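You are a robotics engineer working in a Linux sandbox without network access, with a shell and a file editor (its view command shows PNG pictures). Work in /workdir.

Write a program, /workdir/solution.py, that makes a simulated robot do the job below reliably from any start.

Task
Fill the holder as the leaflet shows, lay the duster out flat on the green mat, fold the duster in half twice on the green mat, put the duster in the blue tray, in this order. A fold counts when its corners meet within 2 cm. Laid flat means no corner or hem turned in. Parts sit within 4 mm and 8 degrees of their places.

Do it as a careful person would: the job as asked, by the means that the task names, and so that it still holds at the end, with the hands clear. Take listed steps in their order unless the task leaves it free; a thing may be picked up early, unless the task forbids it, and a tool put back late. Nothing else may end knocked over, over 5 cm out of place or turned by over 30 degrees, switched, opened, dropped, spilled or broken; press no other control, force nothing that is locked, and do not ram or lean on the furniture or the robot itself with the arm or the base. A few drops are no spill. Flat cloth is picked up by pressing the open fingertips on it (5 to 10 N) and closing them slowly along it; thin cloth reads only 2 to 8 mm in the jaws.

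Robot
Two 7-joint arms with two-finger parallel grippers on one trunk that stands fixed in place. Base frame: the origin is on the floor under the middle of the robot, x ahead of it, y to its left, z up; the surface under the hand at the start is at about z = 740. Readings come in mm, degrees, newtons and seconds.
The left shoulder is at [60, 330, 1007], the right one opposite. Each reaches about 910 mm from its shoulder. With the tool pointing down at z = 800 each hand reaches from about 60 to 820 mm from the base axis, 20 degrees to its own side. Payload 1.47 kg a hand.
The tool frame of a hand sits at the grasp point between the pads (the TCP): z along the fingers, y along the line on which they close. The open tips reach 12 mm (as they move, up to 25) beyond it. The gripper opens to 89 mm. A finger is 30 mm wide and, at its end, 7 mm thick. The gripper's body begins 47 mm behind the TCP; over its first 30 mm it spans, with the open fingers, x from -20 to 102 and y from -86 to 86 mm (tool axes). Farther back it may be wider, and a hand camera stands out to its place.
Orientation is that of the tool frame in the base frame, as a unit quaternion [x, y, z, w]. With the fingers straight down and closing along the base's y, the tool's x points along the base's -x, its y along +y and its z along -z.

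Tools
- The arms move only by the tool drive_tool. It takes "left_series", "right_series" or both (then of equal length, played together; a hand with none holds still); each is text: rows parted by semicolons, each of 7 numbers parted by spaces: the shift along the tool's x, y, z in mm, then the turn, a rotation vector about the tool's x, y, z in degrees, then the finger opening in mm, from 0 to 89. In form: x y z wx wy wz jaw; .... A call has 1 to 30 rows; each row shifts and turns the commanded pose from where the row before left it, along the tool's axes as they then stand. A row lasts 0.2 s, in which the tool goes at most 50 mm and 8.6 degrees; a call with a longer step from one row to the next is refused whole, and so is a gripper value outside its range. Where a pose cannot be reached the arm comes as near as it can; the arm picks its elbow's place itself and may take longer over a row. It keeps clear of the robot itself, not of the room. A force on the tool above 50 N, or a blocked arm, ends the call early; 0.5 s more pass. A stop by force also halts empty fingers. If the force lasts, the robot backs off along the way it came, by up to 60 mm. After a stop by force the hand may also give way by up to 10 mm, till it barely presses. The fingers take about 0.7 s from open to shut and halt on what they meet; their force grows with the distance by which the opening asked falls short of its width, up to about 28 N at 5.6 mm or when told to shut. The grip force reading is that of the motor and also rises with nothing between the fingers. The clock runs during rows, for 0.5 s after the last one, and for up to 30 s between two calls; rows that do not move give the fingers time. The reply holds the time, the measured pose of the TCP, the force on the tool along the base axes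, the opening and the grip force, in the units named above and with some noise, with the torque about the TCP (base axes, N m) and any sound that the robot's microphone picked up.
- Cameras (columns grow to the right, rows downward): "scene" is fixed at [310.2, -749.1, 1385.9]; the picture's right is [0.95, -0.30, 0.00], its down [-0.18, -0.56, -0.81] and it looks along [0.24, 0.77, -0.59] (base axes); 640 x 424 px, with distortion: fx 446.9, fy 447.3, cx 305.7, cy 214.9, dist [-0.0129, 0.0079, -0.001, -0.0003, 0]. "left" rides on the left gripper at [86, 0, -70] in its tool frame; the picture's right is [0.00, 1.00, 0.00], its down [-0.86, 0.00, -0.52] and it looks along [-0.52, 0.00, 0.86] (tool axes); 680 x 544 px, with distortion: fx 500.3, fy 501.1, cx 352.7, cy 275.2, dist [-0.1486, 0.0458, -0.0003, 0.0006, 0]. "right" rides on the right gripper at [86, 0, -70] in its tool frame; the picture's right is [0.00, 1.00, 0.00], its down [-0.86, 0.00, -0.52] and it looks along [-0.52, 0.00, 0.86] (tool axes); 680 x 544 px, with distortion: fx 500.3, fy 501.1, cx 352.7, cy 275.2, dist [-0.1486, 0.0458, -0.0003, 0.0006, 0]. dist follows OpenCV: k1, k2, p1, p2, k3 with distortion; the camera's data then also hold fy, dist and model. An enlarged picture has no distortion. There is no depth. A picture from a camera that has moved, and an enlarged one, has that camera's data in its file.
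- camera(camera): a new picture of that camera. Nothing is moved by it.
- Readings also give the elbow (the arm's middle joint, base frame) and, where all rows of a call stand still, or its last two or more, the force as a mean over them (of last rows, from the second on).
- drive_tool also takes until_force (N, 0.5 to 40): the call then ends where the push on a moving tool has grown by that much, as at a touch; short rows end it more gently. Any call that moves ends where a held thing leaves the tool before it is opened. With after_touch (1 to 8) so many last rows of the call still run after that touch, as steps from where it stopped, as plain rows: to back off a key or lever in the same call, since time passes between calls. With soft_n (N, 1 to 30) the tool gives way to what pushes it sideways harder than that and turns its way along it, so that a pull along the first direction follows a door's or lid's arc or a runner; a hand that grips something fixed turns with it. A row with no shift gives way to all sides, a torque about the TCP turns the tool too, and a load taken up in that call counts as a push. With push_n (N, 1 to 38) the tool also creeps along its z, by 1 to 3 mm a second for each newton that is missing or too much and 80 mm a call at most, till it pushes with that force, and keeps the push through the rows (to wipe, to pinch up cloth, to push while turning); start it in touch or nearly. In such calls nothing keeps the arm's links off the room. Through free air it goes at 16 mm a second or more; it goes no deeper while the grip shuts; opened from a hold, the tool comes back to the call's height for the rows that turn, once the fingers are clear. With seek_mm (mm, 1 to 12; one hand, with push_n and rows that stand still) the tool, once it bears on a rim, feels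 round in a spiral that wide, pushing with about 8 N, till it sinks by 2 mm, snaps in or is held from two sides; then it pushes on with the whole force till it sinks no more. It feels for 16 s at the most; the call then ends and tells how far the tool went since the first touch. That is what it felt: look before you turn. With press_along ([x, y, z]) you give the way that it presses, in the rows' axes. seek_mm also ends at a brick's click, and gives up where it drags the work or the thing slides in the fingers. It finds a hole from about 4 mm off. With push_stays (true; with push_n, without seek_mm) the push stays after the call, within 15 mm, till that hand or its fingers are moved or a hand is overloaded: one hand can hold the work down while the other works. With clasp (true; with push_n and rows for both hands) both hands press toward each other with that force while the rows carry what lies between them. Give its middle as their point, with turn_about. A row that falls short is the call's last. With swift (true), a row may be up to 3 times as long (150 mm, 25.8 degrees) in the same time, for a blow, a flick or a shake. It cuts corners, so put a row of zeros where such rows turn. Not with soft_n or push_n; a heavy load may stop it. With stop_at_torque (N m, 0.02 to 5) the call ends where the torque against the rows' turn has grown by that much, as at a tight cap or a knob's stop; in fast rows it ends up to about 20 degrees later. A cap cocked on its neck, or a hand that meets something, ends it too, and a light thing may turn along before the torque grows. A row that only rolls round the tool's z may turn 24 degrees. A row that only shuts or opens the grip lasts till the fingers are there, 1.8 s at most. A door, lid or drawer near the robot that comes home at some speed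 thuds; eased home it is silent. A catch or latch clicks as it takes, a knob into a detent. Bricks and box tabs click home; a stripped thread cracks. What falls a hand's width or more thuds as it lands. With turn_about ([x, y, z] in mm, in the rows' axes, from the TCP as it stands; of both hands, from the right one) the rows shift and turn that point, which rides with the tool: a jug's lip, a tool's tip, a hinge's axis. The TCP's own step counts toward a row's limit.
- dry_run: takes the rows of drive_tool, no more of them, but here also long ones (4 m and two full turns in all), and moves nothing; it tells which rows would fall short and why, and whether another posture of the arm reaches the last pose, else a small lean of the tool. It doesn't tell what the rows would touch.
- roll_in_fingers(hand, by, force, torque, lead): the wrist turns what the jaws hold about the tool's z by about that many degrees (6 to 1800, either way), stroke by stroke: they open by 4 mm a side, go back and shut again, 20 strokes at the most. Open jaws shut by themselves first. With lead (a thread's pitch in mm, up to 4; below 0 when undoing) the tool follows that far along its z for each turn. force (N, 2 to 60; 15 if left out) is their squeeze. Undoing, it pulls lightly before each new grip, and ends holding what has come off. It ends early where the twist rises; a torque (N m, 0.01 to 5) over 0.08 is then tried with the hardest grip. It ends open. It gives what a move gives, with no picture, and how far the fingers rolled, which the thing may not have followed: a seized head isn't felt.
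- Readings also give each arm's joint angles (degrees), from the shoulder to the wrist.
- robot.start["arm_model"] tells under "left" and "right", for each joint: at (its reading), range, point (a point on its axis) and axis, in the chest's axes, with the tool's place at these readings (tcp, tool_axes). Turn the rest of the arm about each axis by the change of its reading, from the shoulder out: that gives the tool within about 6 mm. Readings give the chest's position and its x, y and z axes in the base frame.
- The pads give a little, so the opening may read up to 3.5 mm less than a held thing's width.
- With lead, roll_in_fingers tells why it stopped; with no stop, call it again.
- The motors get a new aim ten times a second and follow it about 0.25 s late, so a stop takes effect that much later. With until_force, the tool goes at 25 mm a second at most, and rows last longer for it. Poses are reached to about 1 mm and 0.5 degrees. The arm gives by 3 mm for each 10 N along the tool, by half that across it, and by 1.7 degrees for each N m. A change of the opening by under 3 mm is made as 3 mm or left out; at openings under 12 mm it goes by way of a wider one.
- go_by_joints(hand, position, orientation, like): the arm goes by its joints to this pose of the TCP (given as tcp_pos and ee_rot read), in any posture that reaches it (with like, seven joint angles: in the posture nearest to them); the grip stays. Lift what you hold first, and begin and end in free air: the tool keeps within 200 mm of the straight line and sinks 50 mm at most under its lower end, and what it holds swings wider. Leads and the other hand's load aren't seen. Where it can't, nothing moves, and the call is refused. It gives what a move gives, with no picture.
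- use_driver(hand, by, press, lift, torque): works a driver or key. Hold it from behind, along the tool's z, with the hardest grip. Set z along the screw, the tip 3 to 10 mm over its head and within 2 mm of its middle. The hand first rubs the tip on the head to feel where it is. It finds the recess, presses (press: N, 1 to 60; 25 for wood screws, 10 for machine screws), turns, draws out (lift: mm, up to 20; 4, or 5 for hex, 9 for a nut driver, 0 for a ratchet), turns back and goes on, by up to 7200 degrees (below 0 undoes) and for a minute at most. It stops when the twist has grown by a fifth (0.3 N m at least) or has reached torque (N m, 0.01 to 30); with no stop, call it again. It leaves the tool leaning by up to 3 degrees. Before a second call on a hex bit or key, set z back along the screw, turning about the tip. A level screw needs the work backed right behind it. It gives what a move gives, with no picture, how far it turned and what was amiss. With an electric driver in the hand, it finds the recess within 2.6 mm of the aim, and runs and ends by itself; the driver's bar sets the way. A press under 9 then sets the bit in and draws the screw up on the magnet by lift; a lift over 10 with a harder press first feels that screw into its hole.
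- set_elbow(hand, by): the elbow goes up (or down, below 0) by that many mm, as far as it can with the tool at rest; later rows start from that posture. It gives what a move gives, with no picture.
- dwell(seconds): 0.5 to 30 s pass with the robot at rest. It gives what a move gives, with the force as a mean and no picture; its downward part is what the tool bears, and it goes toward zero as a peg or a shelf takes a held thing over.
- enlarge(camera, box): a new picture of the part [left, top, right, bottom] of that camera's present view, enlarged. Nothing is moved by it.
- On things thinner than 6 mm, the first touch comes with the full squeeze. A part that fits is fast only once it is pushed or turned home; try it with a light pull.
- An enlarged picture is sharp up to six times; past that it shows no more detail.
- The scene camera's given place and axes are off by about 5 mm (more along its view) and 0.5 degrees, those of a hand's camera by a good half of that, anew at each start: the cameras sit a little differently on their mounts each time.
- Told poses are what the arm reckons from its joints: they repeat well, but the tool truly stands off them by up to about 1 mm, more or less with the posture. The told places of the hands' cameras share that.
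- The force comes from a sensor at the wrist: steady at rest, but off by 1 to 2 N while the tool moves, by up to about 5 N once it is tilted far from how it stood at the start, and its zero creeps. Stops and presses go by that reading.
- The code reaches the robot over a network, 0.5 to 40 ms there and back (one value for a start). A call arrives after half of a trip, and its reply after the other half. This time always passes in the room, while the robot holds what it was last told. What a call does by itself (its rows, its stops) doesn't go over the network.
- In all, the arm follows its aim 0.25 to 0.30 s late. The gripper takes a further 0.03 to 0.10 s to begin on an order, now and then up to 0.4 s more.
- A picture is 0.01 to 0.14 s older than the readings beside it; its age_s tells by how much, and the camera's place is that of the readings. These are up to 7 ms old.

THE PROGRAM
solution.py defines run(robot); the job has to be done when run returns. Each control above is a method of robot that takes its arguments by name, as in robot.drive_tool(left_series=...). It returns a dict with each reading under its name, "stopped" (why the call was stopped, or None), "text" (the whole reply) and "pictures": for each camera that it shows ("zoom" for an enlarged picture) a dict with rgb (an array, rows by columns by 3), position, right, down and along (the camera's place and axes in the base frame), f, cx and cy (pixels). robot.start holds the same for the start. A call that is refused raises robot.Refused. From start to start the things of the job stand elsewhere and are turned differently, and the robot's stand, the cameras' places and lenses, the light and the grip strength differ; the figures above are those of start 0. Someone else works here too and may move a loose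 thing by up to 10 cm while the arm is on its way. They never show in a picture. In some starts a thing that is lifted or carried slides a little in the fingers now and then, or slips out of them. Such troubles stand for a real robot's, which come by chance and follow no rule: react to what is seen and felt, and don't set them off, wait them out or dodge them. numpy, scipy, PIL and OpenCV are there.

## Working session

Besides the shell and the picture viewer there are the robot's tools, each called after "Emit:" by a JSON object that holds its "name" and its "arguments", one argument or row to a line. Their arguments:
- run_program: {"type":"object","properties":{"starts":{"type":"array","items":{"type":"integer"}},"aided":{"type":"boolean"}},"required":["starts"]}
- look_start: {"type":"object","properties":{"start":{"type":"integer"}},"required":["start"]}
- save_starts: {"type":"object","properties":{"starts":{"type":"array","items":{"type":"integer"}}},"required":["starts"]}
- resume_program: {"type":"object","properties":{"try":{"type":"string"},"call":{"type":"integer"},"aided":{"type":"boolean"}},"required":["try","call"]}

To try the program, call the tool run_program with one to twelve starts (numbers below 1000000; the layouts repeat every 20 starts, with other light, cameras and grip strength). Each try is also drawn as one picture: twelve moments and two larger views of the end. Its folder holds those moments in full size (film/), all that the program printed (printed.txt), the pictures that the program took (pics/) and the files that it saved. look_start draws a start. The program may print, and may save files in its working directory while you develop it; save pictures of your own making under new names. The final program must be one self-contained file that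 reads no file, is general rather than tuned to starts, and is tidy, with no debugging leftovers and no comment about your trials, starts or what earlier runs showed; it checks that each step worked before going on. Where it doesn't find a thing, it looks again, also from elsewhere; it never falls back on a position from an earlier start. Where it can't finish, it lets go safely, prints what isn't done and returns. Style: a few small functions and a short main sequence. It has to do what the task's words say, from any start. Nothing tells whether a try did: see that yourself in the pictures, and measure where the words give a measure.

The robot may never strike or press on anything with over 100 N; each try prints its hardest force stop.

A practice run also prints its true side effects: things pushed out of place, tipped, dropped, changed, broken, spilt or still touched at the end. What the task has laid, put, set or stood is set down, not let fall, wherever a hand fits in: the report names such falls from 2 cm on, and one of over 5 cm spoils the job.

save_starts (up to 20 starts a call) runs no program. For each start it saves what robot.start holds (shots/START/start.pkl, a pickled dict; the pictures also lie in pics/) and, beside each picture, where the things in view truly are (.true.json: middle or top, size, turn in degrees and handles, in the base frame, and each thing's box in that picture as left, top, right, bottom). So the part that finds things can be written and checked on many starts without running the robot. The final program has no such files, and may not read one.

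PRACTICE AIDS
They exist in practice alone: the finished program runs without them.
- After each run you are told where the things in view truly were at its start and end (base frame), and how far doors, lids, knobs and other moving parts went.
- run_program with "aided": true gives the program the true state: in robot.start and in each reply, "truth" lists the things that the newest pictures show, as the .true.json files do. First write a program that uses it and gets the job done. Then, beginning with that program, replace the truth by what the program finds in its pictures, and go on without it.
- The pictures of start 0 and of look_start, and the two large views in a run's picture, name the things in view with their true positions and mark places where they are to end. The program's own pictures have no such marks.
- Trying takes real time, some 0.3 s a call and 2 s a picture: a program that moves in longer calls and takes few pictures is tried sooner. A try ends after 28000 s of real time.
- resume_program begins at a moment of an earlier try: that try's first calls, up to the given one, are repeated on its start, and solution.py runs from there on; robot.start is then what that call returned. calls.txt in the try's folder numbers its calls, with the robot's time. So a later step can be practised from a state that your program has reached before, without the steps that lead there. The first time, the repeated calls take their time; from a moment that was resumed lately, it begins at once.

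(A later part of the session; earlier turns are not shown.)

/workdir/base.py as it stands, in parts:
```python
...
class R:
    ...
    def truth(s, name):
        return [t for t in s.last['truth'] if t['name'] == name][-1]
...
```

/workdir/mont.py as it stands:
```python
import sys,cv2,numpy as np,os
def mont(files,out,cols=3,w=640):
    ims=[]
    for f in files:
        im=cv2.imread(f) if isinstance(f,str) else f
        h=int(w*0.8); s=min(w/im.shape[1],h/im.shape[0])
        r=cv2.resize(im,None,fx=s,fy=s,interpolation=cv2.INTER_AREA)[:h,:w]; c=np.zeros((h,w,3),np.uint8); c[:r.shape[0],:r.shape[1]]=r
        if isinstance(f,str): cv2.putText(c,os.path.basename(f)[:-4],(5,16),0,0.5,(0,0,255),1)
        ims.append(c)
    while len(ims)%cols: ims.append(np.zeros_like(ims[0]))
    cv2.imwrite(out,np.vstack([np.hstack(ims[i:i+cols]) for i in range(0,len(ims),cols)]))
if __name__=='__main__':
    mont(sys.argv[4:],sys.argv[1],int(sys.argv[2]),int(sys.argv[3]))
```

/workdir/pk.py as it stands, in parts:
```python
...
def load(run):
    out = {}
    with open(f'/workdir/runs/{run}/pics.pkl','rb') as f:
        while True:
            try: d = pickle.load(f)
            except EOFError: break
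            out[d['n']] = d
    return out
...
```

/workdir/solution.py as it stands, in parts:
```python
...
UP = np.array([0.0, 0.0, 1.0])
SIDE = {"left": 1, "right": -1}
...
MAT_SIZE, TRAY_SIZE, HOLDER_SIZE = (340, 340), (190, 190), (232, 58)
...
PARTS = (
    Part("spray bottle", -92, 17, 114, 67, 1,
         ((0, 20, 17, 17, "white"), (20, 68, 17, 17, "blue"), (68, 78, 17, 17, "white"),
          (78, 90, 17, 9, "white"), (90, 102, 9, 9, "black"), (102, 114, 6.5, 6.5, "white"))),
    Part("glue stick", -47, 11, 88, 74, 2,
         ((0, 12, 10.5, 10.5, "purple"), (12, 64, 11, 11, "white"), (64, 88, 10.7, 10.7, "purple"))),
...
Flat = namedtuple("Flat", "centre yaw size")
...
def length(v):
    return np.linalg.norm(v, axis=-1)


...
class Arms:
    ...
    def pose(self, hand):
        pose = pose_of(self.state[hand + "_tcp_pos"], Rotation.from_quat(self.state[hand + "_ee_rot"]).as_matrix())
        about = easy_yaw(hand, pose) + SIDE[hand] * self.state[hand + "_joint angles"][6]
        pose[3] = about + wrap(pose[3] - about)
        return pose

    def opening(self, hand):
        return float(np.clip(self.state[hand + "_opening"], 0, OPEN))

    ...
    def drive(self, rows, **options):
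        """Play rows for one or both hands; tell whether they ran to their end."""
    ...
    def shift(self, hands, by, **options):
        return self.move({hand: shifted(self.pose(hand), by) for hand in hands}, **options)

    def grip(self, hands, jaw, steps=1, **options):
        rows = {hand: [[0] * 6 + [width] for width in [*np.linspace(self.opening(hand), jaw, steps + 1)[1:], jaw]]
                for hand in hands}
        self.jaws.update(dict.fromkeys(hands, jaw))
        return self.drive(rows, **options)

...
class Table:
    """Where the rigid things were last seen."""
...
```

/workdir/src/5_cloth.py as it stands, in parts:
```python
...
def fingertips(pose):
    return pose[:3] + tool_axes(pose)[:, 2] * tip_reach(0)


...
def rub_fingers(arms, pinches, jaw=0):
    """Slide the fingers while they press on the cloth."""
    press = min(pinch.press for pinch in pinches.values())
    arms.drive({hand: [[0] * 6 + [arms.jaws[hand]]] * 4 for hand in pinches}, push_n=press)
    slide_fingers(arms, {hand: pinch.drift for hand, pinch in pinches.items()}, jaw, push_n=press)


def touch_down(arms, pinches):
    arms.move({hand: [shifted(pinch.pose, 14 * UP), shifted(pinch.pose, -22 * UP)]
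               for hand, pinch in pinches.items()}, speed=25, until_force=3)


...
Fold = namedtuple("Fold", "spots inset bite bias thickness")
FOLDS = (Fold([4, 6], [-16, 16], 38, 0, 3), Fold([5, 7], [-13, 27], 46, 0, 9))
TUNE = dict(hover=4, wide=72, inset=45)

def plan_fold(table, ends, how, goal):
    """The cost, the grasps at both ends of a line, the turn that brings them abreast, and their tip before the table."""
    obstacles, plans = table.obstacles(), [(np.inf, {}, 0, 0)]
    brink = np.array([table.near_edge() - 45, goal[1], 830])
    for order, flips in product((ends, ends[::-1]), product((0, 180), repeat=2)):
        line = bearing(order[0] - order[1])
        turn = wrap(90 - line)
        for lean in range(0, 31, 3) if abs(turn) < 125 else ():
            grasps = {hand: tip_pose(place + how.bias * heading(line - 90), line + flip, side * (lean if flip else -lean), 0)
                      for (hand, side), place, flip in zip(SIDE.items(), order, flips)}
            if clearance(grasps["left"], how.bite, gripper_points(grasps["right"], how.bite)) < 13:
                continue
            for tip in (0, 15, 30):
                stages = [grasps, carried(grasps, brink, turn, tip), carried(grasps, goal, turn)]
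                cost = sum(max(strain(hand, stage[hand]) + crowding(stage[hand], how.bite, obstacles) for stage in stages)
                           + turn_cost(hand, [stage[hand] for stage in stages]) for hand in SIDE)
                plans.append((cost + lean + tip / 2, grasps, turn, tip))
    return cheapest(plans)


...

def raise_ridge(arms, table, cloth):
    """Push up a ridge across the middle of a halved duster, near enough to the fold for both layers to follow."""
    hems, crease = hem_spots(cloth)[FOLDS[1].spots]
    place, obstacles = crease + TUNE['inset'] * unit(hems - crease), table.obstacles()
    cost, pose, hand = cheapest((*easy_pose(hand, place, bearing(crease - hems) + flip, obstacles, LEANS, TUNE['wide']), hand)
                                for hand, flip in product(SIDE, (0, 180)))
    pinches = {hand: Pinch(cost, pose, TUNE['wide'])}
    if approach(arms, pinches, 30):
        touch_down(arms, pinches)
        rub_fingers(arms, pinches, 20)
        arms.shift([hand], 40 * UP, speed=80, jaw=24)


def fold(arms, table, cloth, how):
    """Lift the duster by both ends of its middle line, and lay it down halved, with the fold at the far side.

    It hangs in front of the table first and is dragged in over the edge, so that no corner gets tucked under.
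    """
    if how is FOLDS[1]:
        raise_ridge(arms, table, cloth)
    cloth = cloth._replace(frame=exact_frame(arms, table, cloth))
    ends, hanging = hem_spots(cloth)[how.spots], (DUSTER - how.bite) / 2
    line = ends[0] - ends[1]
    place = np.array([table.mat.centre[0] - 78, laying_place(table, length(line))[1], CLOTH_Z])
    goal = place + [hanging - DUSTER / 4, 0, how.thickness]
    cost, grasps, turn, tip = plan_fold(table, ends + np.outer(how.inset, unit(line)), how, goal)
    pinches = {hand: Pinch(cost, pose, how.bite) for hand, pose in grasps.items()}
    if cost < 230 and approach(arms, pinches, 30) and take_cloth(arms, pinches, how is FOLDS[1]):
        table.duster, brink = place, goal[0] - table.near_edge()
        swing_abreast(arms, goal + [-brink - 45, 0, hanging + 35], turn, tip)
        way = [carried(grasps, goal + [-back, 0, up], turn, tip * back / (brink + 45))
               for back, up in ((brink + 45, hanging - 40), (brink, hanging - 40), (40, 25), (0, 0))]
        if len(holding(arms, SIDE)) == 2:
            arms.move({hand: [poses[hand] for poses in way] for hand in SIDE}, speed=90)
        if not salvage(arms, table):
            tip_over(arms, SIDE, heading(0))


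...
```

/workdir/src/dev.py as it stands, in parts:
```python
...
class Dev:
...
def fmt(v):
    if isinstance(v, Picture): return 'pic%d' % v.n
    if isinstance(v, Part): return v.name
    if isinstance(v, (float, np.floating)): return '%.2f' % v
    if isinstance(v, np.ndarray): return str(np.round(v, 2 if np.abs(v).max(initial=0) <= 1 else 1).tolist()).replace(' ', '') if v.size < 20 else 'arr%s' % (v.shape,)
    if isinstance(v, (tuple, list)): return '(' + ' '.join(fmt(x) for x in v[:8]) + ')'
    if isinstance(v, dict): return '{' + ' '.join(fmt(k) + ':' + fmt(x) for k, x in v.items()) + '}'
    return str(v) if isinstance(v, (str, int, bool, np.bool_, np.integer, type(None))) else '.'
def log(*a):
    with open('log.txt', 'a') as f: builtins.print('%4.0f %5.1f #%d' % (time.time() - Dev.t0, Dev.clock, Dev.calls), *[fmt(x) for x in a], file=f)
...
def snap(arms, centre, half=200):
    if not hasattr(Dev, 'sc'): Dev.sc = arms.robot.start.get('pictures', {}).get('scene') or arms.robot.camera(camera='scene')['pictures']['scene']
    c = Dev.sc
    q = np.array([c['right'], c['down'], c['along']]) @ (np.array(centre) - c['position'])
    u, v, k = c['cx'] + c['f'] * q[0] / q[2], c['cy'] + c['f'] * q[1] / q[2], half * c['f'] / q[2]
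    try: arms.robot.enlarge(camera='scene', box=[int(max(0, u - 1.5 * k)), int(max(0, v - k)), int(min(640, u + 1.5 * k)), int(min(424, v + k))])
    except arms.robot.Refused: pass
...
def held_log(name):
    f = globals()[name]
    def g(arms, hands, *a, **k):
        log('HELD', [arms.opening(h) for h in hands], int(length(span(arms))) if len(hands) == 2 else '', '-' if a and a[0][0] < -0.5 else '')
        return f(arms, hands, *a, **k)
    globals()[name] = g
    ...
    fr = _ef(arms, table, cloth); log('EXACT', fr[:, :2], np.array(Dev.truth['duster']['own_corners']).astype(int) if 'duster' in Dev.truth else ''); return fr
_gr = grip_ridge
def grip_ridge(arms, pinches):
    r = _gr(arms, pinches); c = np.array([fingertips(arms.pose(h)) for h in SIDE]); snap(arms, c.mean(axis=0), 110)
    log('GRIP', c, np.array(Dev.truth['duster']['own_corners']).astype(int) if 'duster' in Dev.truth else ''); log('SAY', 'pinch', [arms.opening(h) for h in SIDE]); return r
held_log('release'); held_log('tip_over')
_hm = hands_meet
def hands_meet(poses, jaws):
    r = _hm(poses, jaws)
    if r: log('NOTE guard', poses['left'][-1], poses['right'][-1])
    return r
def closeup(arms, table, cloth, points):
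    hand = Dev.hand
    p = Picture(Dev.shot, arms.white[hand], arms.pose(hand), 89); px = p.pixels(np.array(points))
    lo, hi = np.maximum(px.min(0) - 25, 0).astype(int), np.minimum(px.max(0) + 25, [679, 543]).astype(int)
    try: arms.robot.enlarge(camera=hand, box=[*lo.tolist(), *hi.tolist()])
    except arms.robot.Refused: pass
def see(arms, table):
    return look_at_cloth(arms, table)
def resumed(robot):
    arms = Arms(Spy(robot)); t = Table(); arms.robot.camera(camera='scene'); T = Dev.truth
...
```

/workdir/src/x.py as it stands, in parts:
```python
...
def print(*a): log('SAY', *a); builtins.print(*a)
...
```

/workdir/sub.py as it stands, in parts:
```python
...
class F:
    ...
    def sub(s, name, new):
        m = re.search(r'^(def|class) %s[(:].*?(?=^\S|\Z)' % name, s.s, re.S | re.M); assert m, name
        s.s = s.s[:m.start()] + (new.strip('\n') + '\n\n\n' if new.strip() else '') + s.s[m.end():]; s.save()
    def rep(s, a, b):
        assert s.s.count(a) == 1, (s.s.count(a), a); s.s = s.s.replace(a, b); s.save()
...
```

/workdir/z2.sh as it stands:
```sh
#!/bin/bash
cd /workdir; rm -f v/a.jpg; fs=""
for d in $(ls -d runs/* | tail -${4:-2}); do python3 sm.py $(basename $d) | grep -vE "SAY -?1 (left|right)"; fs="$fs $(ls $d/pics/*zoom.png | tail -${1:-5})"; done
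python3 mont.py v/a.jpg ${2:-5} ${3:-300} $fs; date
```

View /workdir/v/a.jpg

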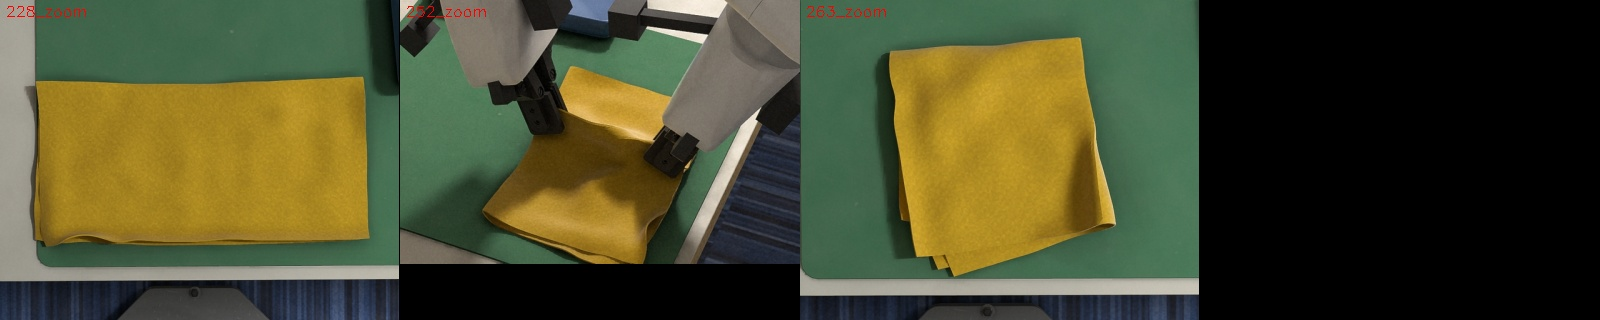

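```bash
cd /workdir; for r in 044 034; do grep -hE "HELD|ACT (fold|spread)" runs/${r}_*/log.txt | grep -B1 "fold_first" | grep HELD | sed -E 's/.*HELD //; s/\) .*/)/' | tr '\n' ' '; done; echo; grep -hE "HELD|ACT (fold|spread)" runs/0{34,44}_*/log.txt | grep -B1 "fold_second" | grep HELD | sed -E 's/.*HELD //; s/\) .*/)/' | tr '\n' ' '; echo; sed -n '/EXACT/,/GRIP/p' runs/064*/log.txt | cut -c1-130; cat start0/pics/000_scene.true.json 2>/dev/null | python3 -c "
import json,sys
J=json.load(sys.stdin); print([t for t in J['things'] if t['name']=='duster'])" 2>/dev/null || python3 -c "
import json,glob
J=json.load(open(glob.glob('shots/0/pics/*scene*.true.json')[0])); print(J.keys(), [t for t in J['things'] if t['name']=='duster'])"
```

```text
(2.40 2.40) (2.40 2.90) (2.40 2.40) (2.40 2.40) (2.40 2.40) (2.40 2.90) (2.40 2.40) (2.70 2.30) (2.40 2.40) (2.40 2.40) (2.30 2.30) (2.30 2.30) (2.90 2.90) (2.40 2.40) (2.30 2.30) (2.90 2.30) (2.80 2.40) (2.60 2.00) (2.50 2.50) (2.50 2.50) (2.30 2.30) (2.30 2.30) (2.30 2.30) (2.30 2.30) (2.40 2.70) (2.30 2.90) (2.20 2.20) (2.20 3.00) (2.40 2.40) (2.40 2.40) (2.80 2.80) (2.70 2.70) 
(5.60 4.80) (10.50 2.80) (10.80 3.70) (4.40 3.70) (3.90 3.70) (3.40 4.60) (3.70 4.10) (7.50 3.10) (3.00 4.40) (3.20 10.00) (3.60 7.20) (2.80 4.00) (8.40 4.40) (4.00 3.50) (50.80 2.80) (4.50 4.00) (4.00 3.20) (4.40 3.10) (4.00 51.50) (3.20 3.50) (3.60 3.10) (4.40 3.10) (4.00 3.60) (3.60 4.40) (4.00 3.20) 
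  52 417.2 #13 EXACT [[491.8,92.6],[351.1,107.5],[355.1,-138.6],[496.9,-125.1]] [[362,105,743],[355,91,746],[362,-138,753],[361,-1
  58 422.2 #14   mv l [356.5,93.8,899.1,179.5,-23.7,-0.2] F [0.0,0.4,0.5] w 46.40 q [42,-22,2,156,-30,32,67]
  58 422.2 #14   mv r [478.0,-125.5,900.9,-180.0,24.0,0.3] F [0.8,0.6,0.8] w 46.10 q [4,22,20,100,2,82,24]
  60 423.9 #15   mv l [356.9,-15.2,804.6,-179.9,-24.2,0.1] F [0.1,0.4,0.7] w 46.10 q [41,9,11,140,-55,26,101]
  60 423.9 #15   mv r [477.0,-17.0,802.7,179.6,24.1,-0.1] F [-0.1,0.5,-0.3] w 46.10 q [15,39,21,92,0,71,34]
  60 423.9 #15 approach {left:(54.26 [356.2,-15.6,774.3,179.7,-24.0,0.0] 46 [0.0,0.0,0.0] 6.50) right:(54.26 [477.2,-16.2,774.3,17
  67 426.2 #16   mv l [357.3,-15.9,773.0,179.7,-24.3,0.0] F [0.0,0.4,2.1] w 46.40 q [43,15,9,138,-63,23,109] until_force
  67 426.2 #16   mv r [478.7,-16.5,772.9,179.6,24.0,-0.1] F [0.1,0.5,0.2] w 46.10 q [16,42,20,92,0,68,34] until_force
  67 426.2 #16   mv touch
  71 427.5 #17   mv l [357.1,-15.6,772.8,179.5,-24.3,0.0] F [0.4,0.1,3.2] w 46.40 q [43,15,9,138,-63,23,109] push_n
  71 427.5 #17   mv r [476.8,-16.4,771.0,179.6,23.8,-0.1] F [0.8,0.3,3.9] w 46.40 q [16,42,20,93,0,67,34] push_n
  74 428.3 #18   mv l [356.9,-15.3,775.7,179.5,-24.2,0.0] F [0.0,0.5,0.7] w 46.40 q [42,14,9,138,-62,24,108]
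  74 428.3 #18   mv r [475.7,-16.8,771.7,179.6,24.0,-0.1] F [-0.1,0.3,0.2] w 46.10 q [15,42,20,93,0,68,34]
 173 451.9 #19   mv l [356.3,-15.8,777.7,179.7,-24.3,0.0] F [0.9,0.5,1.7] w 9.10 q [42,14,10,139,-62,24,108]
 173 451.9 #19   mv r [476.6,-16.7,774.3,179.6,24.0,-0.1] F [-0.6,0.2,1.0] w 4.50 q [16,41,20,93,0,68,34]
 180 452.9 #20   mv l [356.1,-14.9,794.6,179.7,-24.3,0.0] F [0.9,0.3,0.6] w 9.10 q [42,11,11,140,-57,25,103]
 180 452.9 #20   mv r [475.9,-16.7,791.5,179.6,24.0,-0.1] F [-0.2,0.3,0.2] w 4.00 q [15,40,21,93,0,70,34]
 182 452.9 #22 GRIP [[366.1,-15.0,772.5],[466.0,-16.6,769.3]] [[356,98,743],[347,83,747],[355,-126,754],[355,-126,743]]
dict_keys(['time_s', 'things']) [{'name': 'duster', 'centre': [469.0, 250.0, 759.0], 'corners': [[364.0, 202.0, 741.0], [453.0, 179.0, 751.0], [576.0, 292.0, 756.0], [402.0, 295.0, 748.0]], 'top_z': 811.0, 'own_corners': [[576.0, 292.0, 756.0], [538.0, 220.0, 758.0], [364.0, 202.0, 741.0], [465.0, 319.0, 741.0]], 'lies_open': 0.24, 'box': [210, 157, 282, 203]}]
```

```bash
cd /workdir; python3 - <<'E'
from sub import F
f=F('5_cloth.py')
f.sub('grip_ridge','''
def grip_ridge(arms, pinches):
    """Pinch up a halved duster near its fold, then shut the other hand on the ridge that rises at its hems.

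    That hand stays just clear of the cloth, or it would take the upper layer alone. Tell whether it holds both.
    """
    near, far = sorted(pinches, key=lambda hand: pinches[hand].pose[0])
    arms.jaws[far] = TUNE['wide']
    touch_down(arms, pinches)
    arms.drive({hand: [[0] * 6 + [arms.jaws[hand]]] * 4 for hand in pinches}, push_n=4)
    arms.shift([near], TUNE['hover'] * UP)
    rub_fingers(arms, {far: pinches[far]})
    STAGE(arms, near, 'ridge')
    arms.grip([near], 0)
    STAGE(arms, near, 'shut')
    arms.shift(pinches, 18 * UP, speed=60)
    return min(map(arms.opening, pinches)) > 3
''')
f.rep('''    if how is FOLDS[1]:
        raise_ridge(arms, table, cloth)
''','')
open('/workdir/src/ridge_old.py','w').write(f.s[f.s.index('def raise_ridge'):f.s.index('def fold(')])
f.sub('raise_ridge','')
f.rep("[-13, 27], 46, 0, 9))\nTUNE = dict(hover=4, wide=72, inset=45)","[-18, 55], 40, 0, 9))\nTUNE = dict(hover=4, wide=54)")
f.rep("for lean in range(0, 31, 3)","for lean in range(0, 40, 3)")
f=F('dev.py')
f.rep("held_log('release')","""def STAGE(arms, near, tag):
    c = np.mean([fingertips(arms.pose(h)) for h in SIDE], axis=0)
    snap(arms, c, 90); arms.robot.enlarge(camera=near, box=[190, 250, 510, 480])
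    if 'duster' in Dev.truth:
        c = np.array(Dev.truth['duster']['own_corners'])
        log('STAGE', tag, c.astype(int), length(c - np.roll(c, -1, 0)).astype(int), [arms.opening(h) for h in SIDE])
held_log('release')""")
E
./build.sh p; cat > t22.py <<'E'
from solution import *
t=Table(); t.mat=Flat(np.array([497,-48,742.]),0,MAT_SIZE); t.tray=Flat(np.array([574,-299,760.]),5,TRAY_SIZE); t.holder=Flat(np.array([716,-7,768.]),-84,HOLDER_SIZE); t.seated=set(PARTS)
for x,y in product((397,497,547),(-148,-48,52)):
    d=np.array([x-497,y+48,0.]); u=copy(t)
    for n in ('mat','tray','holder'): setattr(u,n,getattr(t,n)._replace(centre=getattr(t,n).centre+d))
    builtins.print(x,y,fmt(plan_fold(u,np.array([[347+18,-48,746.],[485-55,-48,746]])+d,FOLDS[1],np.array([470,-48,755.])+d)))
E
python3 t22.py
```

```text
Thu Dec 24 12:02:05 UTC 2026
397 -148 (216.52 {left:[251.8,-148.0,774.5,180.0,-33.0,0.0] right:[343.2,-148.0,774.5,180.0,33.0,0.0]} -90.00 30)
397 -48 (115.77 {left:[343.2,-48.0,774.5,180.0,33.0,0.0] right:[251.8,-48.0,774.5,180.0,-33.0,0.0]} 90.00 30)
397 52 (115.70 {left:[343.2,52.0,774.5,180.0,33.0,0.0] right:[251.8,52.0,774.5,180.0,-33.0,0.0]} 90.00 30)
497 -148 (111.53 {left:[351.8,-148.0,774.5,180.0,-33.0,0.0] right:[443.2,-148.0,774.5,180.0,33.0,0.0]} -90.00 15)
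497 -48 (93.07 {left:[443.2,-48.0,774.5,180.0,33.0,0.0] right:[351.8,-48.0,774.5,180.0,-33.0,0.0]} 90.00 15)
497 52 (76.55 {left:[443.2,52.0,774.5,180.0,33.0,0.0] right:[351.8,52.0,774.5,180.0,-33.0,0.0]} 90.00 30)
547 -148 (102.16 {left:[401.8,-148.0,774.5,180.0,-33.0,0.0] right:[493.2,-148.0,774.5,180.0,33.0,0.0]} -90.00 15)
547 -48 (87.22 {left:[493.2,-48.0,774.5,180.0,33.0,0.0] right:[401.8,-48.0,774.5,180.0,-33.0,0.0]} 90.00 15)
547 52 (68.86 {left:[493.2,52.0,774.5,180.0,33.0,0.0] right:[401.8,52.0,774.5,180.0,-33.0,0.0]} 90.00 15)
```

Emit:
{"name": "resume_program", "arguments": {
  "try": "044_start123",
  "call": 190,
  "aided": true
}}

```text
start 123: the program ran to its end; ended at 445 s after 31 calls; force stops 0; side effects: none; picture: runs/065_start123/film.png
truly, at the start (base frame, mm): wooden holder middle [716.0, -7.0, 753.0], turned -84.0 degrees; spray bottle middle [468.0, 69.0, 799.0], turned -14.0 degrees; glue stick middle [553.0, -24.0, 786.0], turned -6.0 degrees; grease pot middle [505.0, -101.0, 766.0], turned -39.0 degrees; oil bottle middle [363.0, 134.0, 790.0], turned -144.0 degrees; nozzle tube middle [641.0, 97.0, 774.0], turned -147.0 degrees; duster middle [498.0, 218.0, 758.0], its own corners [[581.0, 281.0, 741.0], [567.0, 190.0, 757.0], [416.0, 181.0, 742.0], [417.0, 275.0, 745.0]], 25% lying open; green mat top [497.0, -48.0, 742.0], turned -90.0 degrees; blue tray top [574.0, -269.0, 745.0], turned -175.0 degrees; blue tray middle [574.0, -269.0, 752.0], turned -175.0 degrees
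truly, at the end (base frame, mm): wooden holder middle [717.0, -7.0, 753.0], turned -84.0 degrees; spray bottle middle [707.0, 85.0, 806.0], turned 35.0 degrees; glue stick middle [712.0, 40.0, 793.0], turned -36.0 degrees; grease pot middle [716.0, -10.0, 773.0], turned -59.0 degrees; oil bottle middle [722.0, -64.0, 798.0], turned -154.0 degrees; duster middle [393.0, 19.0, 751.0], its own corners [[290.0, 77.0, 733.0], [369.0, -73.0, 750.0], [358.0, -79.0, 743.0], [287.0, 63.0, 739.0]], 35% lying open; green mat top [497.0, -48.0, 742.0], turned -90.0 degrees; blue tray top [574.0, -269.0, 745.0], turned -175.0 degrees
```

```bash
cd /workdir; ./z2.sh 8 4 400 1; grep -E "guard|STOP|EXACT|GRIP| Z |STAGE" runs/065*/log.txt | cut -c1-200
```

```text
== 065_start123 pokes 0 seats 0 ups 0 stops 0 notes 0; end 162s
50 P(4 54) P(9.90 8.80) (9.1 2.4) 63>fold_second 34 #30 p4 d[30,41,13,5] e[214,210,148,153] GAP 170 [[-3,-14,6],[68,-156,10],[79,-150,17]]
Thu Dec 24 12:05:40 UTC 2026
  20 406.0 #8 EXACT [[483.5,121.5],[345.9,125.0],[349.1,-155.9],[486.2,-152.1]] [[351,123,743],[345,113,746],[351,-155,754],[349,-151,743]]
  73 423.9 #18 STAGE ridge [[364,117,743],[360,104,748],[362,-147,754],[359,-145,743]] [14,251,11,262] (9.90 40.00)
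  84 425.5 #21 STAGE shut [[355,110,743],[349,93,747],[355,-141,754],[355,-142,743]] [18,234,11,252] (9.90 8.80)
  92 426.5 #23 GRIP [[428.2,-16.3,767.1],[365.9,-16.5,773.0]] [[349,106,743],[344,88,747],[353,-139,754],[353,-140,743]]
```

View /workdir/v/a.jpg

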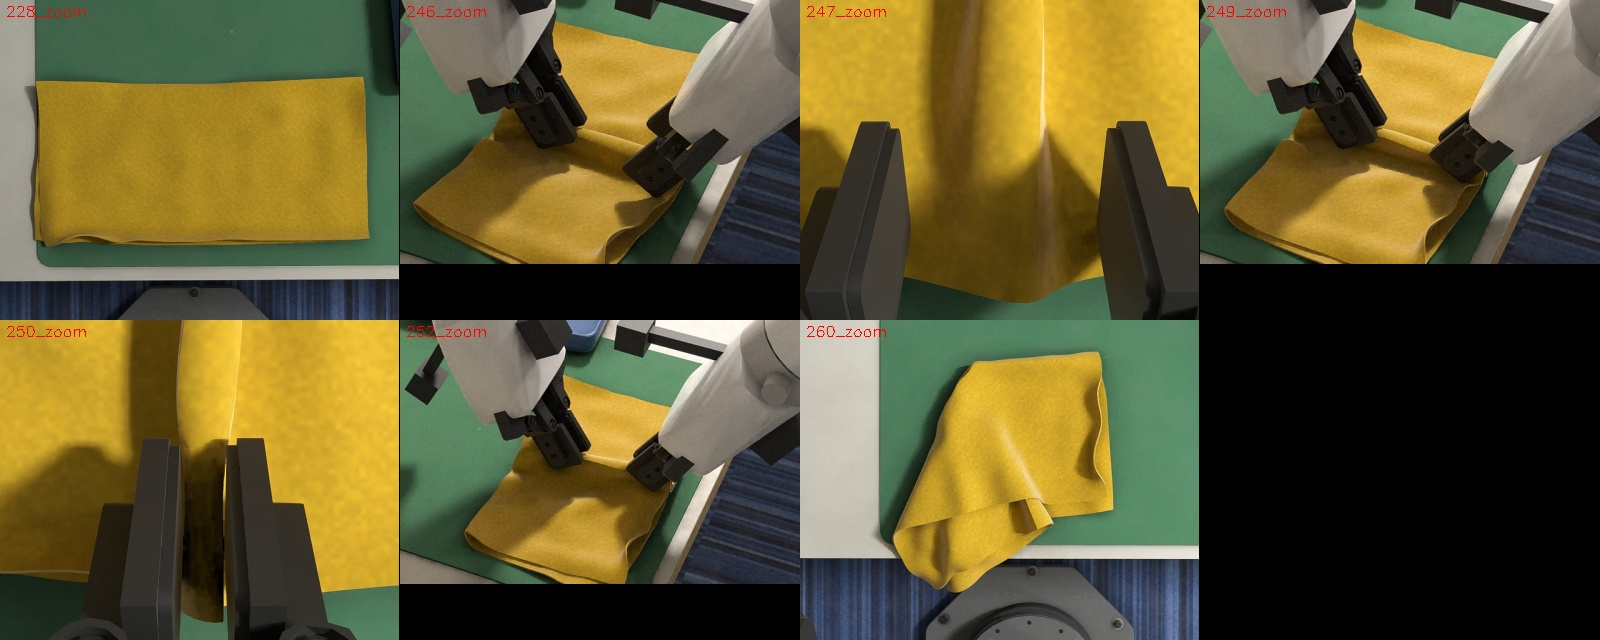

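```bash
cd /workdir && ls && wc -l src/*.py && cat build.sh && cat src/1_head.py src/3_arms.py
```

```text
base.py
build.sh
heaps.py
last.sh
log.txt
mont.py
ov.py
pics
pk.py
runs
s2.sh
shots
sm.py
sm.sh
solution.py
src
src_021
src_022
src_027
src_044
start0
sub.py
t1.py
t10.py
t11.py
t12.py
t13.py
t14.py
t15.py
t16.py
t17.py
t18.py
t19.py
t2.py
t20.py
t21.py
t22.py
t23.py
t24.py
t3.py
t4.py
t5.py
t6.py
t7.py
t8.py
t9.py
util.py
v
z.sh
z2.sh
zz.sh
   142 src/1_head.py
   292 src/2_vision.py
   206 src/3_arms.py
   373 src/4_holder.py
   698 src/5_cloth.py
    70 src/6_main.py
   130 src/dev.py
    35 src/m.py
    44 src/p.py
    35 src/q.py
    55 src/q_turn.py
    55 src/r.py
    58 src/r_brush.py
    64 src/r_trail.py
    13 src/ridge_old.py
    11 src/x.py
    31 src/y.py
  2312 total
#!/bin/bash
cd /workdir; cat src/[1-9]_*.py src/dev.py src/${1:-x}.py > solution.py && python3 -c "import solution" && date
"""Fill the wooden holder, then lay the duster flat, fold it twice and put it in the tray.

Lengths are in mm and angles in degrees, in the robot's base frame. A hand's pose is
(x, y, z, yaw, lean, roll), with the fingers straight down where lean and roll are 0.
"""
from collections import namedtuple
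from contextlib import suppress
from copy import copy
from itertools import combinations, permutations, product

import cv2
import numpy as np
from scipy import ndimage
from scipy.optimize import least_squares
from scipy.spatial import cKDTree
from scipy.spatial.transform import Rotation

UP = np.array([0.0, 0.0, 1.0])
SIDE = {"left": 1, "right": -1}
OPEN = 89
CAMERA = np.array([86.0, 0.0, -70.0])
PLUMB_LEAN = -31
TABLE_Z, MAT_Z, HOLDER_Z = 740.0, 742.0, 768.0
MAT_SIZE, TRAY_SIZE, HOLDER_SIZE = (340, 340), (190, 190), (232, 58)
HOLE_DEPTH, HOLE_PLAY = 19, 0.8

# A part is a stack of bands: (bottom, top, bottom radius, top radius, colour).
Part = namedtuple("Part", "name hole radius height grip_height key bands")
PARTS = (
    Part("spray bottle", -92, 17, 114, 67, 1,
         ((0, 20, 17, 17, "white"), (20, 68, 17, 17, "blue"), (68, 78, 17, 17, "white"),
          (78, 90, 17, 9, "white"), (90, 102, 9, 9, "black"), (102, 114, 6.5, 6.5, "white"))),
    Part("glue stick", -47, 11, 88, 74, 2,
         ((0, 12, 10.5, 10.5, "purple"), (12, 64, 11, 11, "white"), (64, 88, 10.7, 10.7, "purple"))),
    Part("grease pot", 3, 22, 48, 42, 1, ((0, 36, 22, 22, "cream"), (36, 48, 22.3, 22.3, "red"))),
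    Part("oil bottle", 56, 14, 98, 48, 3,
         ((0, 23, 14, 14, "yellow"), (23, 54, 14, 14, "green"), (54, 58, 14, 14, "yellow"),
          (58, 68, 14, 7, "yellow"), (68, 76, 7.3, 7.3, "green"), (76, 98, 7.3, 2, "green"))),
    Part("nozzle tube", 97, 8, 64, 52, 0, ((0, 51, 8, 8, "yellow"), (51, 64, 8, 8, "black"))),
)

Flat = namedtuple("Flat", "centre yaw size")
Stance = namedtuple("Stance", "foot axis")


class Unfinished(Exception):
    """A step could not be done."""


# ---------------------------------------------------------------- geometry

def unit(v):
    return v / np.maximum(np.linalg.norm(v, axis=-1, keepdims=True), 1e-9)


def length(v):
    return np.linalg.norm(v, axis=-1)


def wrap(angle):
    return (angle + 180) % 360 - 180


def heading(angle):
    angle = np.radians(angle)
    return np.stack([np.cos(angle), np.sin(angle), np.zeros_like(angle)], axis=-1)


def bearing(v):
    return np.degrees(np.arctan2(v[..., 1], v[..., 0]))


def at_height(point, z):
    return np.array([point[0], point[1], z], float)


def ramp(value, zero, one):
    return np.clip((value - zero) / (one - zero), 0, 1)


def grid(centre, half, step):
    """Level square grid of points, indexed [x, y]."""
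    ticks = np.arange(-half, half + step / 2, step)
    x, y = np.meshgrid(ticks, ticks, indexing="ij")
    return centre + np.stack([x, y, np.zeros_like(x)], axis=-1)


def corners_of(flat):
    signs = np.array([[1, 1], [-1, 1], [-1, -1], [1, -1]])
    return flat.centre + (signs * flat.size / 2) @ heading([flat.yaw, flat.yaw + 90])


def outside(flat, points):
    """Level distance of points from a rectangle, below 0 inside it."""
    over = np.abs((points - flat.centre) @ heading([flat.yaw, flat.yaw + 90]).T) - np.divide(flat.size, 2)
    return length(np.maximum(over, 0)) + np.minimum(over.max(axis=-1), 0)


def ring(axis, count):
    """Unit vectors all round an axis."""
    u = unit(np.cross(axis, UP if abs(axis[2]) < 0.7 else [1.0, 0, 0]))
    return heading(np.arange(count) * 360 / count)[:, :2] @ [u, np.cross(axis, u)]


def tool_axes(pose):
    """Rotation matrix whose columns are the tool's axes."""
    yaw, lean, roll = pose[-3:]
    return Rotation.from_euler("ZYX", [yaw, -lean, roll], degrees=True).as_matrix() * [-1, 1, -1]


def pose_of(place, axes):
    yaw, pitch, roll = Rotation.from_matrix(axes * [-1, 1, -1]).as_euler("ZYX", degrees=True)
    return np.array([*place, yaw, -pitch, roll])


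def pose_with(tool_point, place, yaw, lean=0, roll=0):
    """The pose that brings a point given in the tool frame to a place."""
    return np.array([*(place - tool_axes((yaw, lean, roll)) @ tool_point), yaw, lean, roll])


def shifted(pose, shift):
    return np.array([*(pose[:3] + shift), *pose[3:]])


def tip_reach(jaw):
    """How far the fingertips stand beyond the TCP at an opening."""
    return np.sqrt(55 ** 2 - (jaw / 2 - 9) ** 2) - 30


def finger_boxes(jaw):
    """The fingers as boxes (x range, y range, z range) in the tool frame."""
    tip, inner = tip_reach(jaw), jaw / 2
    return [((-wide, wide), (side * inner, side * (inner + thick)), (tip - back, tip - front))
            for side in (1, -1)
            for wide, thick, front, back in ((15, 7, 0, 20), (15, 13, 20, 42), (13, 22, 42, 54), (13, 34, 54, 72))]


def box_points(box, step):
    ticks = [np.linspace(a, b, int(abs(b - a) / step) + 2) for a, b in box]
    return np.stack(np.meshgrid(*ticks), axis=-1).reshape(-1, 3)


# ---------------------------------------------------------------- the arms

PLAIN_POSTURE = [-10, -35, 0, 135, 0, 63, 0]


def shoulder(hand):
    return np.array([60.0, 330.0 * SIDE[hand], 1007.0])


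def other(hand):
    return "left" if hand == "right" else "right"


def easy_yaw(hand, place):
    """The yaw at which the wrist is in the middle of its range."""
    return bearing(place[:3] - shoulder(hand)) + 180 * SIDE[hand]


def strain(hand, pose):
    """How awkward a pose is for an arm; over 100 it is out of reach."""
    along = tool_axes(pose)[:, 2]
    flange = pose[:3] - 247 * along
    span = flange - shoulder(hand)
    wrist = span - 76 * unit(span - (span @ along) * along)
    stretch = length(wrist)
    elbow = np.arccos(np.clip((stretch ** 2 + 351 ** 2 - 298 ** 2) / (702 * stretch), -1, 1))
    forearm = np.degrees(np.arcsin(wrist[2] / stretch) - elbow) - 13
    bend = forearm + 90 - np.degrees(np.arctan2(along @ heading(bearing(span)), -along[2]))
    twist = abs(wrap(pose[3] - easy_yaw(hand, flange)))
    return (max(0, stretch - 560) / 5 + max(0, 240 - stretch) / 3 + 100 * (not 160 < stretch < 635)
            + 30 * ramp(bend, 15, -5) + twist / 15 + 10 * max(0, twist - 158))


def gripper_boxes(jaw):
    """The fingers, knuckles, body, camera and plug as boxes in the tool frame."""
    knuckles = 68 + jaw / 5
    return np.array(finger_boxes(jaw) + [
        ((-11, 11), (-knuckles, knuckles), (-80, -38)), ((-24, 24), (-64, 64), (-80, -47)),
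        ((-38, 38), (-60, 60), (-250, -80)), ((68, 106), (-22, 22), (-110, -58)), ((-70, 0), (-21, 21), (-150, -88))])


def clearance(pose, jaw, obstacles):
    """The gap between the gripper and a cloud of points, or 20 if it is wider."""
    boxes = gripper_boxes(jaw)
    local = (obstacles - pose[:3]) @ tool_axes(pose)
    local = local[((local > boxes.min(axis=(0, 2)) - 20) & (local < boxes.max(axis=(0, 2)) + 20)).all(axis=1)]
    over = np.abs(local[:, None] - boxes.mean(axis=2)) - np.ptp(boxes, axis=2) / 2
    return (length(np.maximum(over, 0)) + np.minimum(over.max(axis=2), 0)).min(initial=20)


def crowding(pose, jaw, obstacles):
    """A cost for coming near things; over 100 the gripper would touch them."""
    gap = clearance(pose, jaw, obstacles)
    return max(0, 20 - gap) + 10 * max(0, 8 - gap)


def gripper_points(pose, jaw):
    return pose[:3] + np.vstack([box_points(box, 25) for box in gripper_boxes(jaw)]) @ tool_axes(pose).T


def hands_meet(steps, jaws):
    """Whether the two grippers would touch each other on their way through some poses."""
    gaps = [clearance(left, jaws["left"], gripper_points(right, jaws["right"]))
            for left, right in zip(steps["left"], steps["right"])]
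    return min(gaps) < min(6, gaps[0] - 2)


def view_pose(hand, eye, yaw=180):
    """A pose within reach from which the camera looks down from eye, or from near it at the same spot."""
    back = unit(at_height(shoulder(hand), eye[2]) - eye)
    for retreat in range(0, 400, 20):
        slant = np.degrees(np.arctan2(retreat * back @ heading(yaw), eye[2] - TABLE_Z))
        pose = pose_with(CAMERA, eye + retreat * back, yaw, PLUMB_LEAN - slant)
        if strain(hand, pose) < 100:
            break
    return pose


def as_text(rows):
    return ";".join(" ".join(f"{value:.3f}" for value in row) for row in rows)


class Arms:
    """Moves the two hands through poses and takes their pictures."""

    def __init__(self, robot):
        self.robot = robot
        self.state = robot.dwell(seconds=0.5)
        self.jaws = dict.fromkeys(SIDE, OPEN)
        self.white = {}
        self.unreached = {}

    def pose(self, hand):
        pose = pose_of(self.state[hand + "_tcp_pos"], Rotation.from_quat(self.state[hand + "_ee_rot"]).as_matrix())
        about = easy_yaw(hand, pose) + SIDE[hand] * self.state[hand + "_joint angles"][6]
        pose[3] = about + wrap(pose[3] - about)
        return pose

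    def opening(self, hand):
        return float(np.clip(self.state[hand + "_opening"], 0, OPEN))

    def force(self, hand):
        return np.array(self.state.get(hand + "_mean force", self.state[hand + "_force"]))

    def drive(self, rows, **options):
        """Play rows for one or both hands; tell whether they ran to their end."""
        count = len(next(iter(rows.values())))
        for part in np.array_split(np.arange(count), -(-count // 30)):
            series = {hand + "_series": as_text([steps[k] for k in part]) for hand, steps in rows.items()}
            self.state = self.robot.drive_tool(**series, **options)
            if self.state["stopped"]:
                return False
        return True

    def route(self, hand, path):
        route = np.vstack([self.unreached.get(hand, self.pose(hand)), path])
        for pose in route[1:]:
            pose[3] = easy_yaw(hand, pose) + wrap(pose[3] - easy_yaw(hand, pose))
        return route

    def rows(self, hand, poses):
        return [[*((b[:3] - a[:3]) @ tool_axes(a)),
                 *Rotation.from_matrix(tool_axes(a).T @ tool_axes(b)).as_rotvec(degrees=True),
                 self.jaws[hand]] for a, b in zip(poses, poses[1:])]

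    def move(self, paths, speed=230, jaw=None, settle=0, **options):
        """Take each hand through its poses, in step with the other; tell whether they got there."""
        routes = {hand: self.route(hand, path) for hand, path in paths.items()}
        if jaw is not None:
            self.jaws.update(dict.fromkeys(paths, jaw))
        legs = np.diff(list(routes.values()), axis=1)
        needed = np.maximum(length(legs[..., :3]) / (0.2 * speed),
                            np.minimum(np.abs(legs[..., 3:]).sum(axis=-1), 1.3 * length(legs[..., 3:])) / 8.4)
        times = np.r_[0, np.cumsum(needed.max(axis=0) + 1e-6)]
        ticks = np.linspace(0, times[-1], int(times[-1]) + 2)
        steps = {hand: [self.pose(hand)] * len(ticks) for hand in SIDE}
        for hand, route in routes.items():
            steps[hand] = list(np.stack([np.interp(ticks, times, column) for column in route.T], axis=1))
        if hands_meet(steps, self.jaws):
            return False
        rows = {hand: self.rows(hand, steps[hand] + steps[hand][-1:] * settle) for hand in routes}
        arrived = ran = self.drive(rows, **options)
        for hand, route in routes.items():
            self.unreached.pop(hand, None)
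            if ran and hand + " hand out of reach" in self.state["text"]:
                self.unreached[hand] = route[-1]
                arrived = arrived and length(route[-1, :3] - self.pose(hand)[:3]) < 8
        return arrived

    def shift(self, hands, by, **options):
        return self.move({hand: shifted(self.pose(hand), by) for hand in hands}, **options)

    def grip(self, hands, jaw, steps=1, **options):
        rows = {hand: [[0] * 6 + [width] for width in [*np.linspace(self.opening(hand), jaw, steps + 1)[1:], jaw]]
                for hand in hands}
        self.jaws.update(dict.fromkeys(hands, jaw))
        return self.drive(rows, **options)

    def press_down(self, hand, force, rows, **options):
        down = (-UP @ tool_axes(self.pose(hand))).tolist()
        return self.drive({hand: [[0] * 6 + [self.jaws[hand]]] * rows}, push_n=force, press_along=down, **options)

    def travel(self, poses, height=920, **options):
        """Go to poses by a way that stays over a height."""
        paths = {}
        for hand, goal in poses.items():
            ends = [self.pose(hand), goal]
            paths[hand] = [shifted(end, UP * max(0, height - end[2])) for end in ends] + [goal]
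        return self.move(paths, **options)

    def travel_alone(self, hand, pose, **options):
        """Go to a pose while the other hand makes room."""
        away = {other(hand): self.rest_pose(other(hand))}
        if length(self.pose("left")[:3] - self.pose("right")[:3]) < 280:
            self.travel(away, **options)
        return self.travel({hand: pose, **away}, **options)

    def untwist(self):
        """Bring an empty arm that has wound itself up back into its plain posture."""
        for hand in SIDE:
            if np.abs(self.state[hand + "_joint angles"])[[0, 2, 4]].max() > 100:
                rest = self.rest_pose(hand)
                self.travel_alone(hand, rest, height=1000)
                with suppress(self.robot.Refused):
                    self.state = self.robot.go_by_joints(
                        hand=hand, position=rest[:3].tolist(), like=PLAIN_POSTURE,
                        orientation=Rotation.from_matrix(tool_axes(rest)).as_quat().tolist())
                    self.unreached.pop(hand, None)

    @staticmethod
    def rest_pose(hand):
        return np.array([430, 400 * SIDE[hand], 1060, 180, -15, 0], float)

    def look(self, hand):
        shot = self.robot.camera(camera=hand)["pictures"][hand]
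        if hand not in self.white:
            self.white[hand] = white_of(shot["rgb"])
        return Picture(shot, self.white[hand], self.pose(hand), self.opening(hand))

    def look_with_both(self, centre, height, apart=190, yaw=180):
        """Pictures from both hands, side by side over a place."""
        self.travel({hand: view_pose(hand, at_height(centre, TABLE_Z + height) + [0, side * apart, 0], side * yaw)
                     for hand, side in SIDE.items()}, jaw=OPEN, settle=1)
        return [self.look(hand) for hand in SIDE]
```

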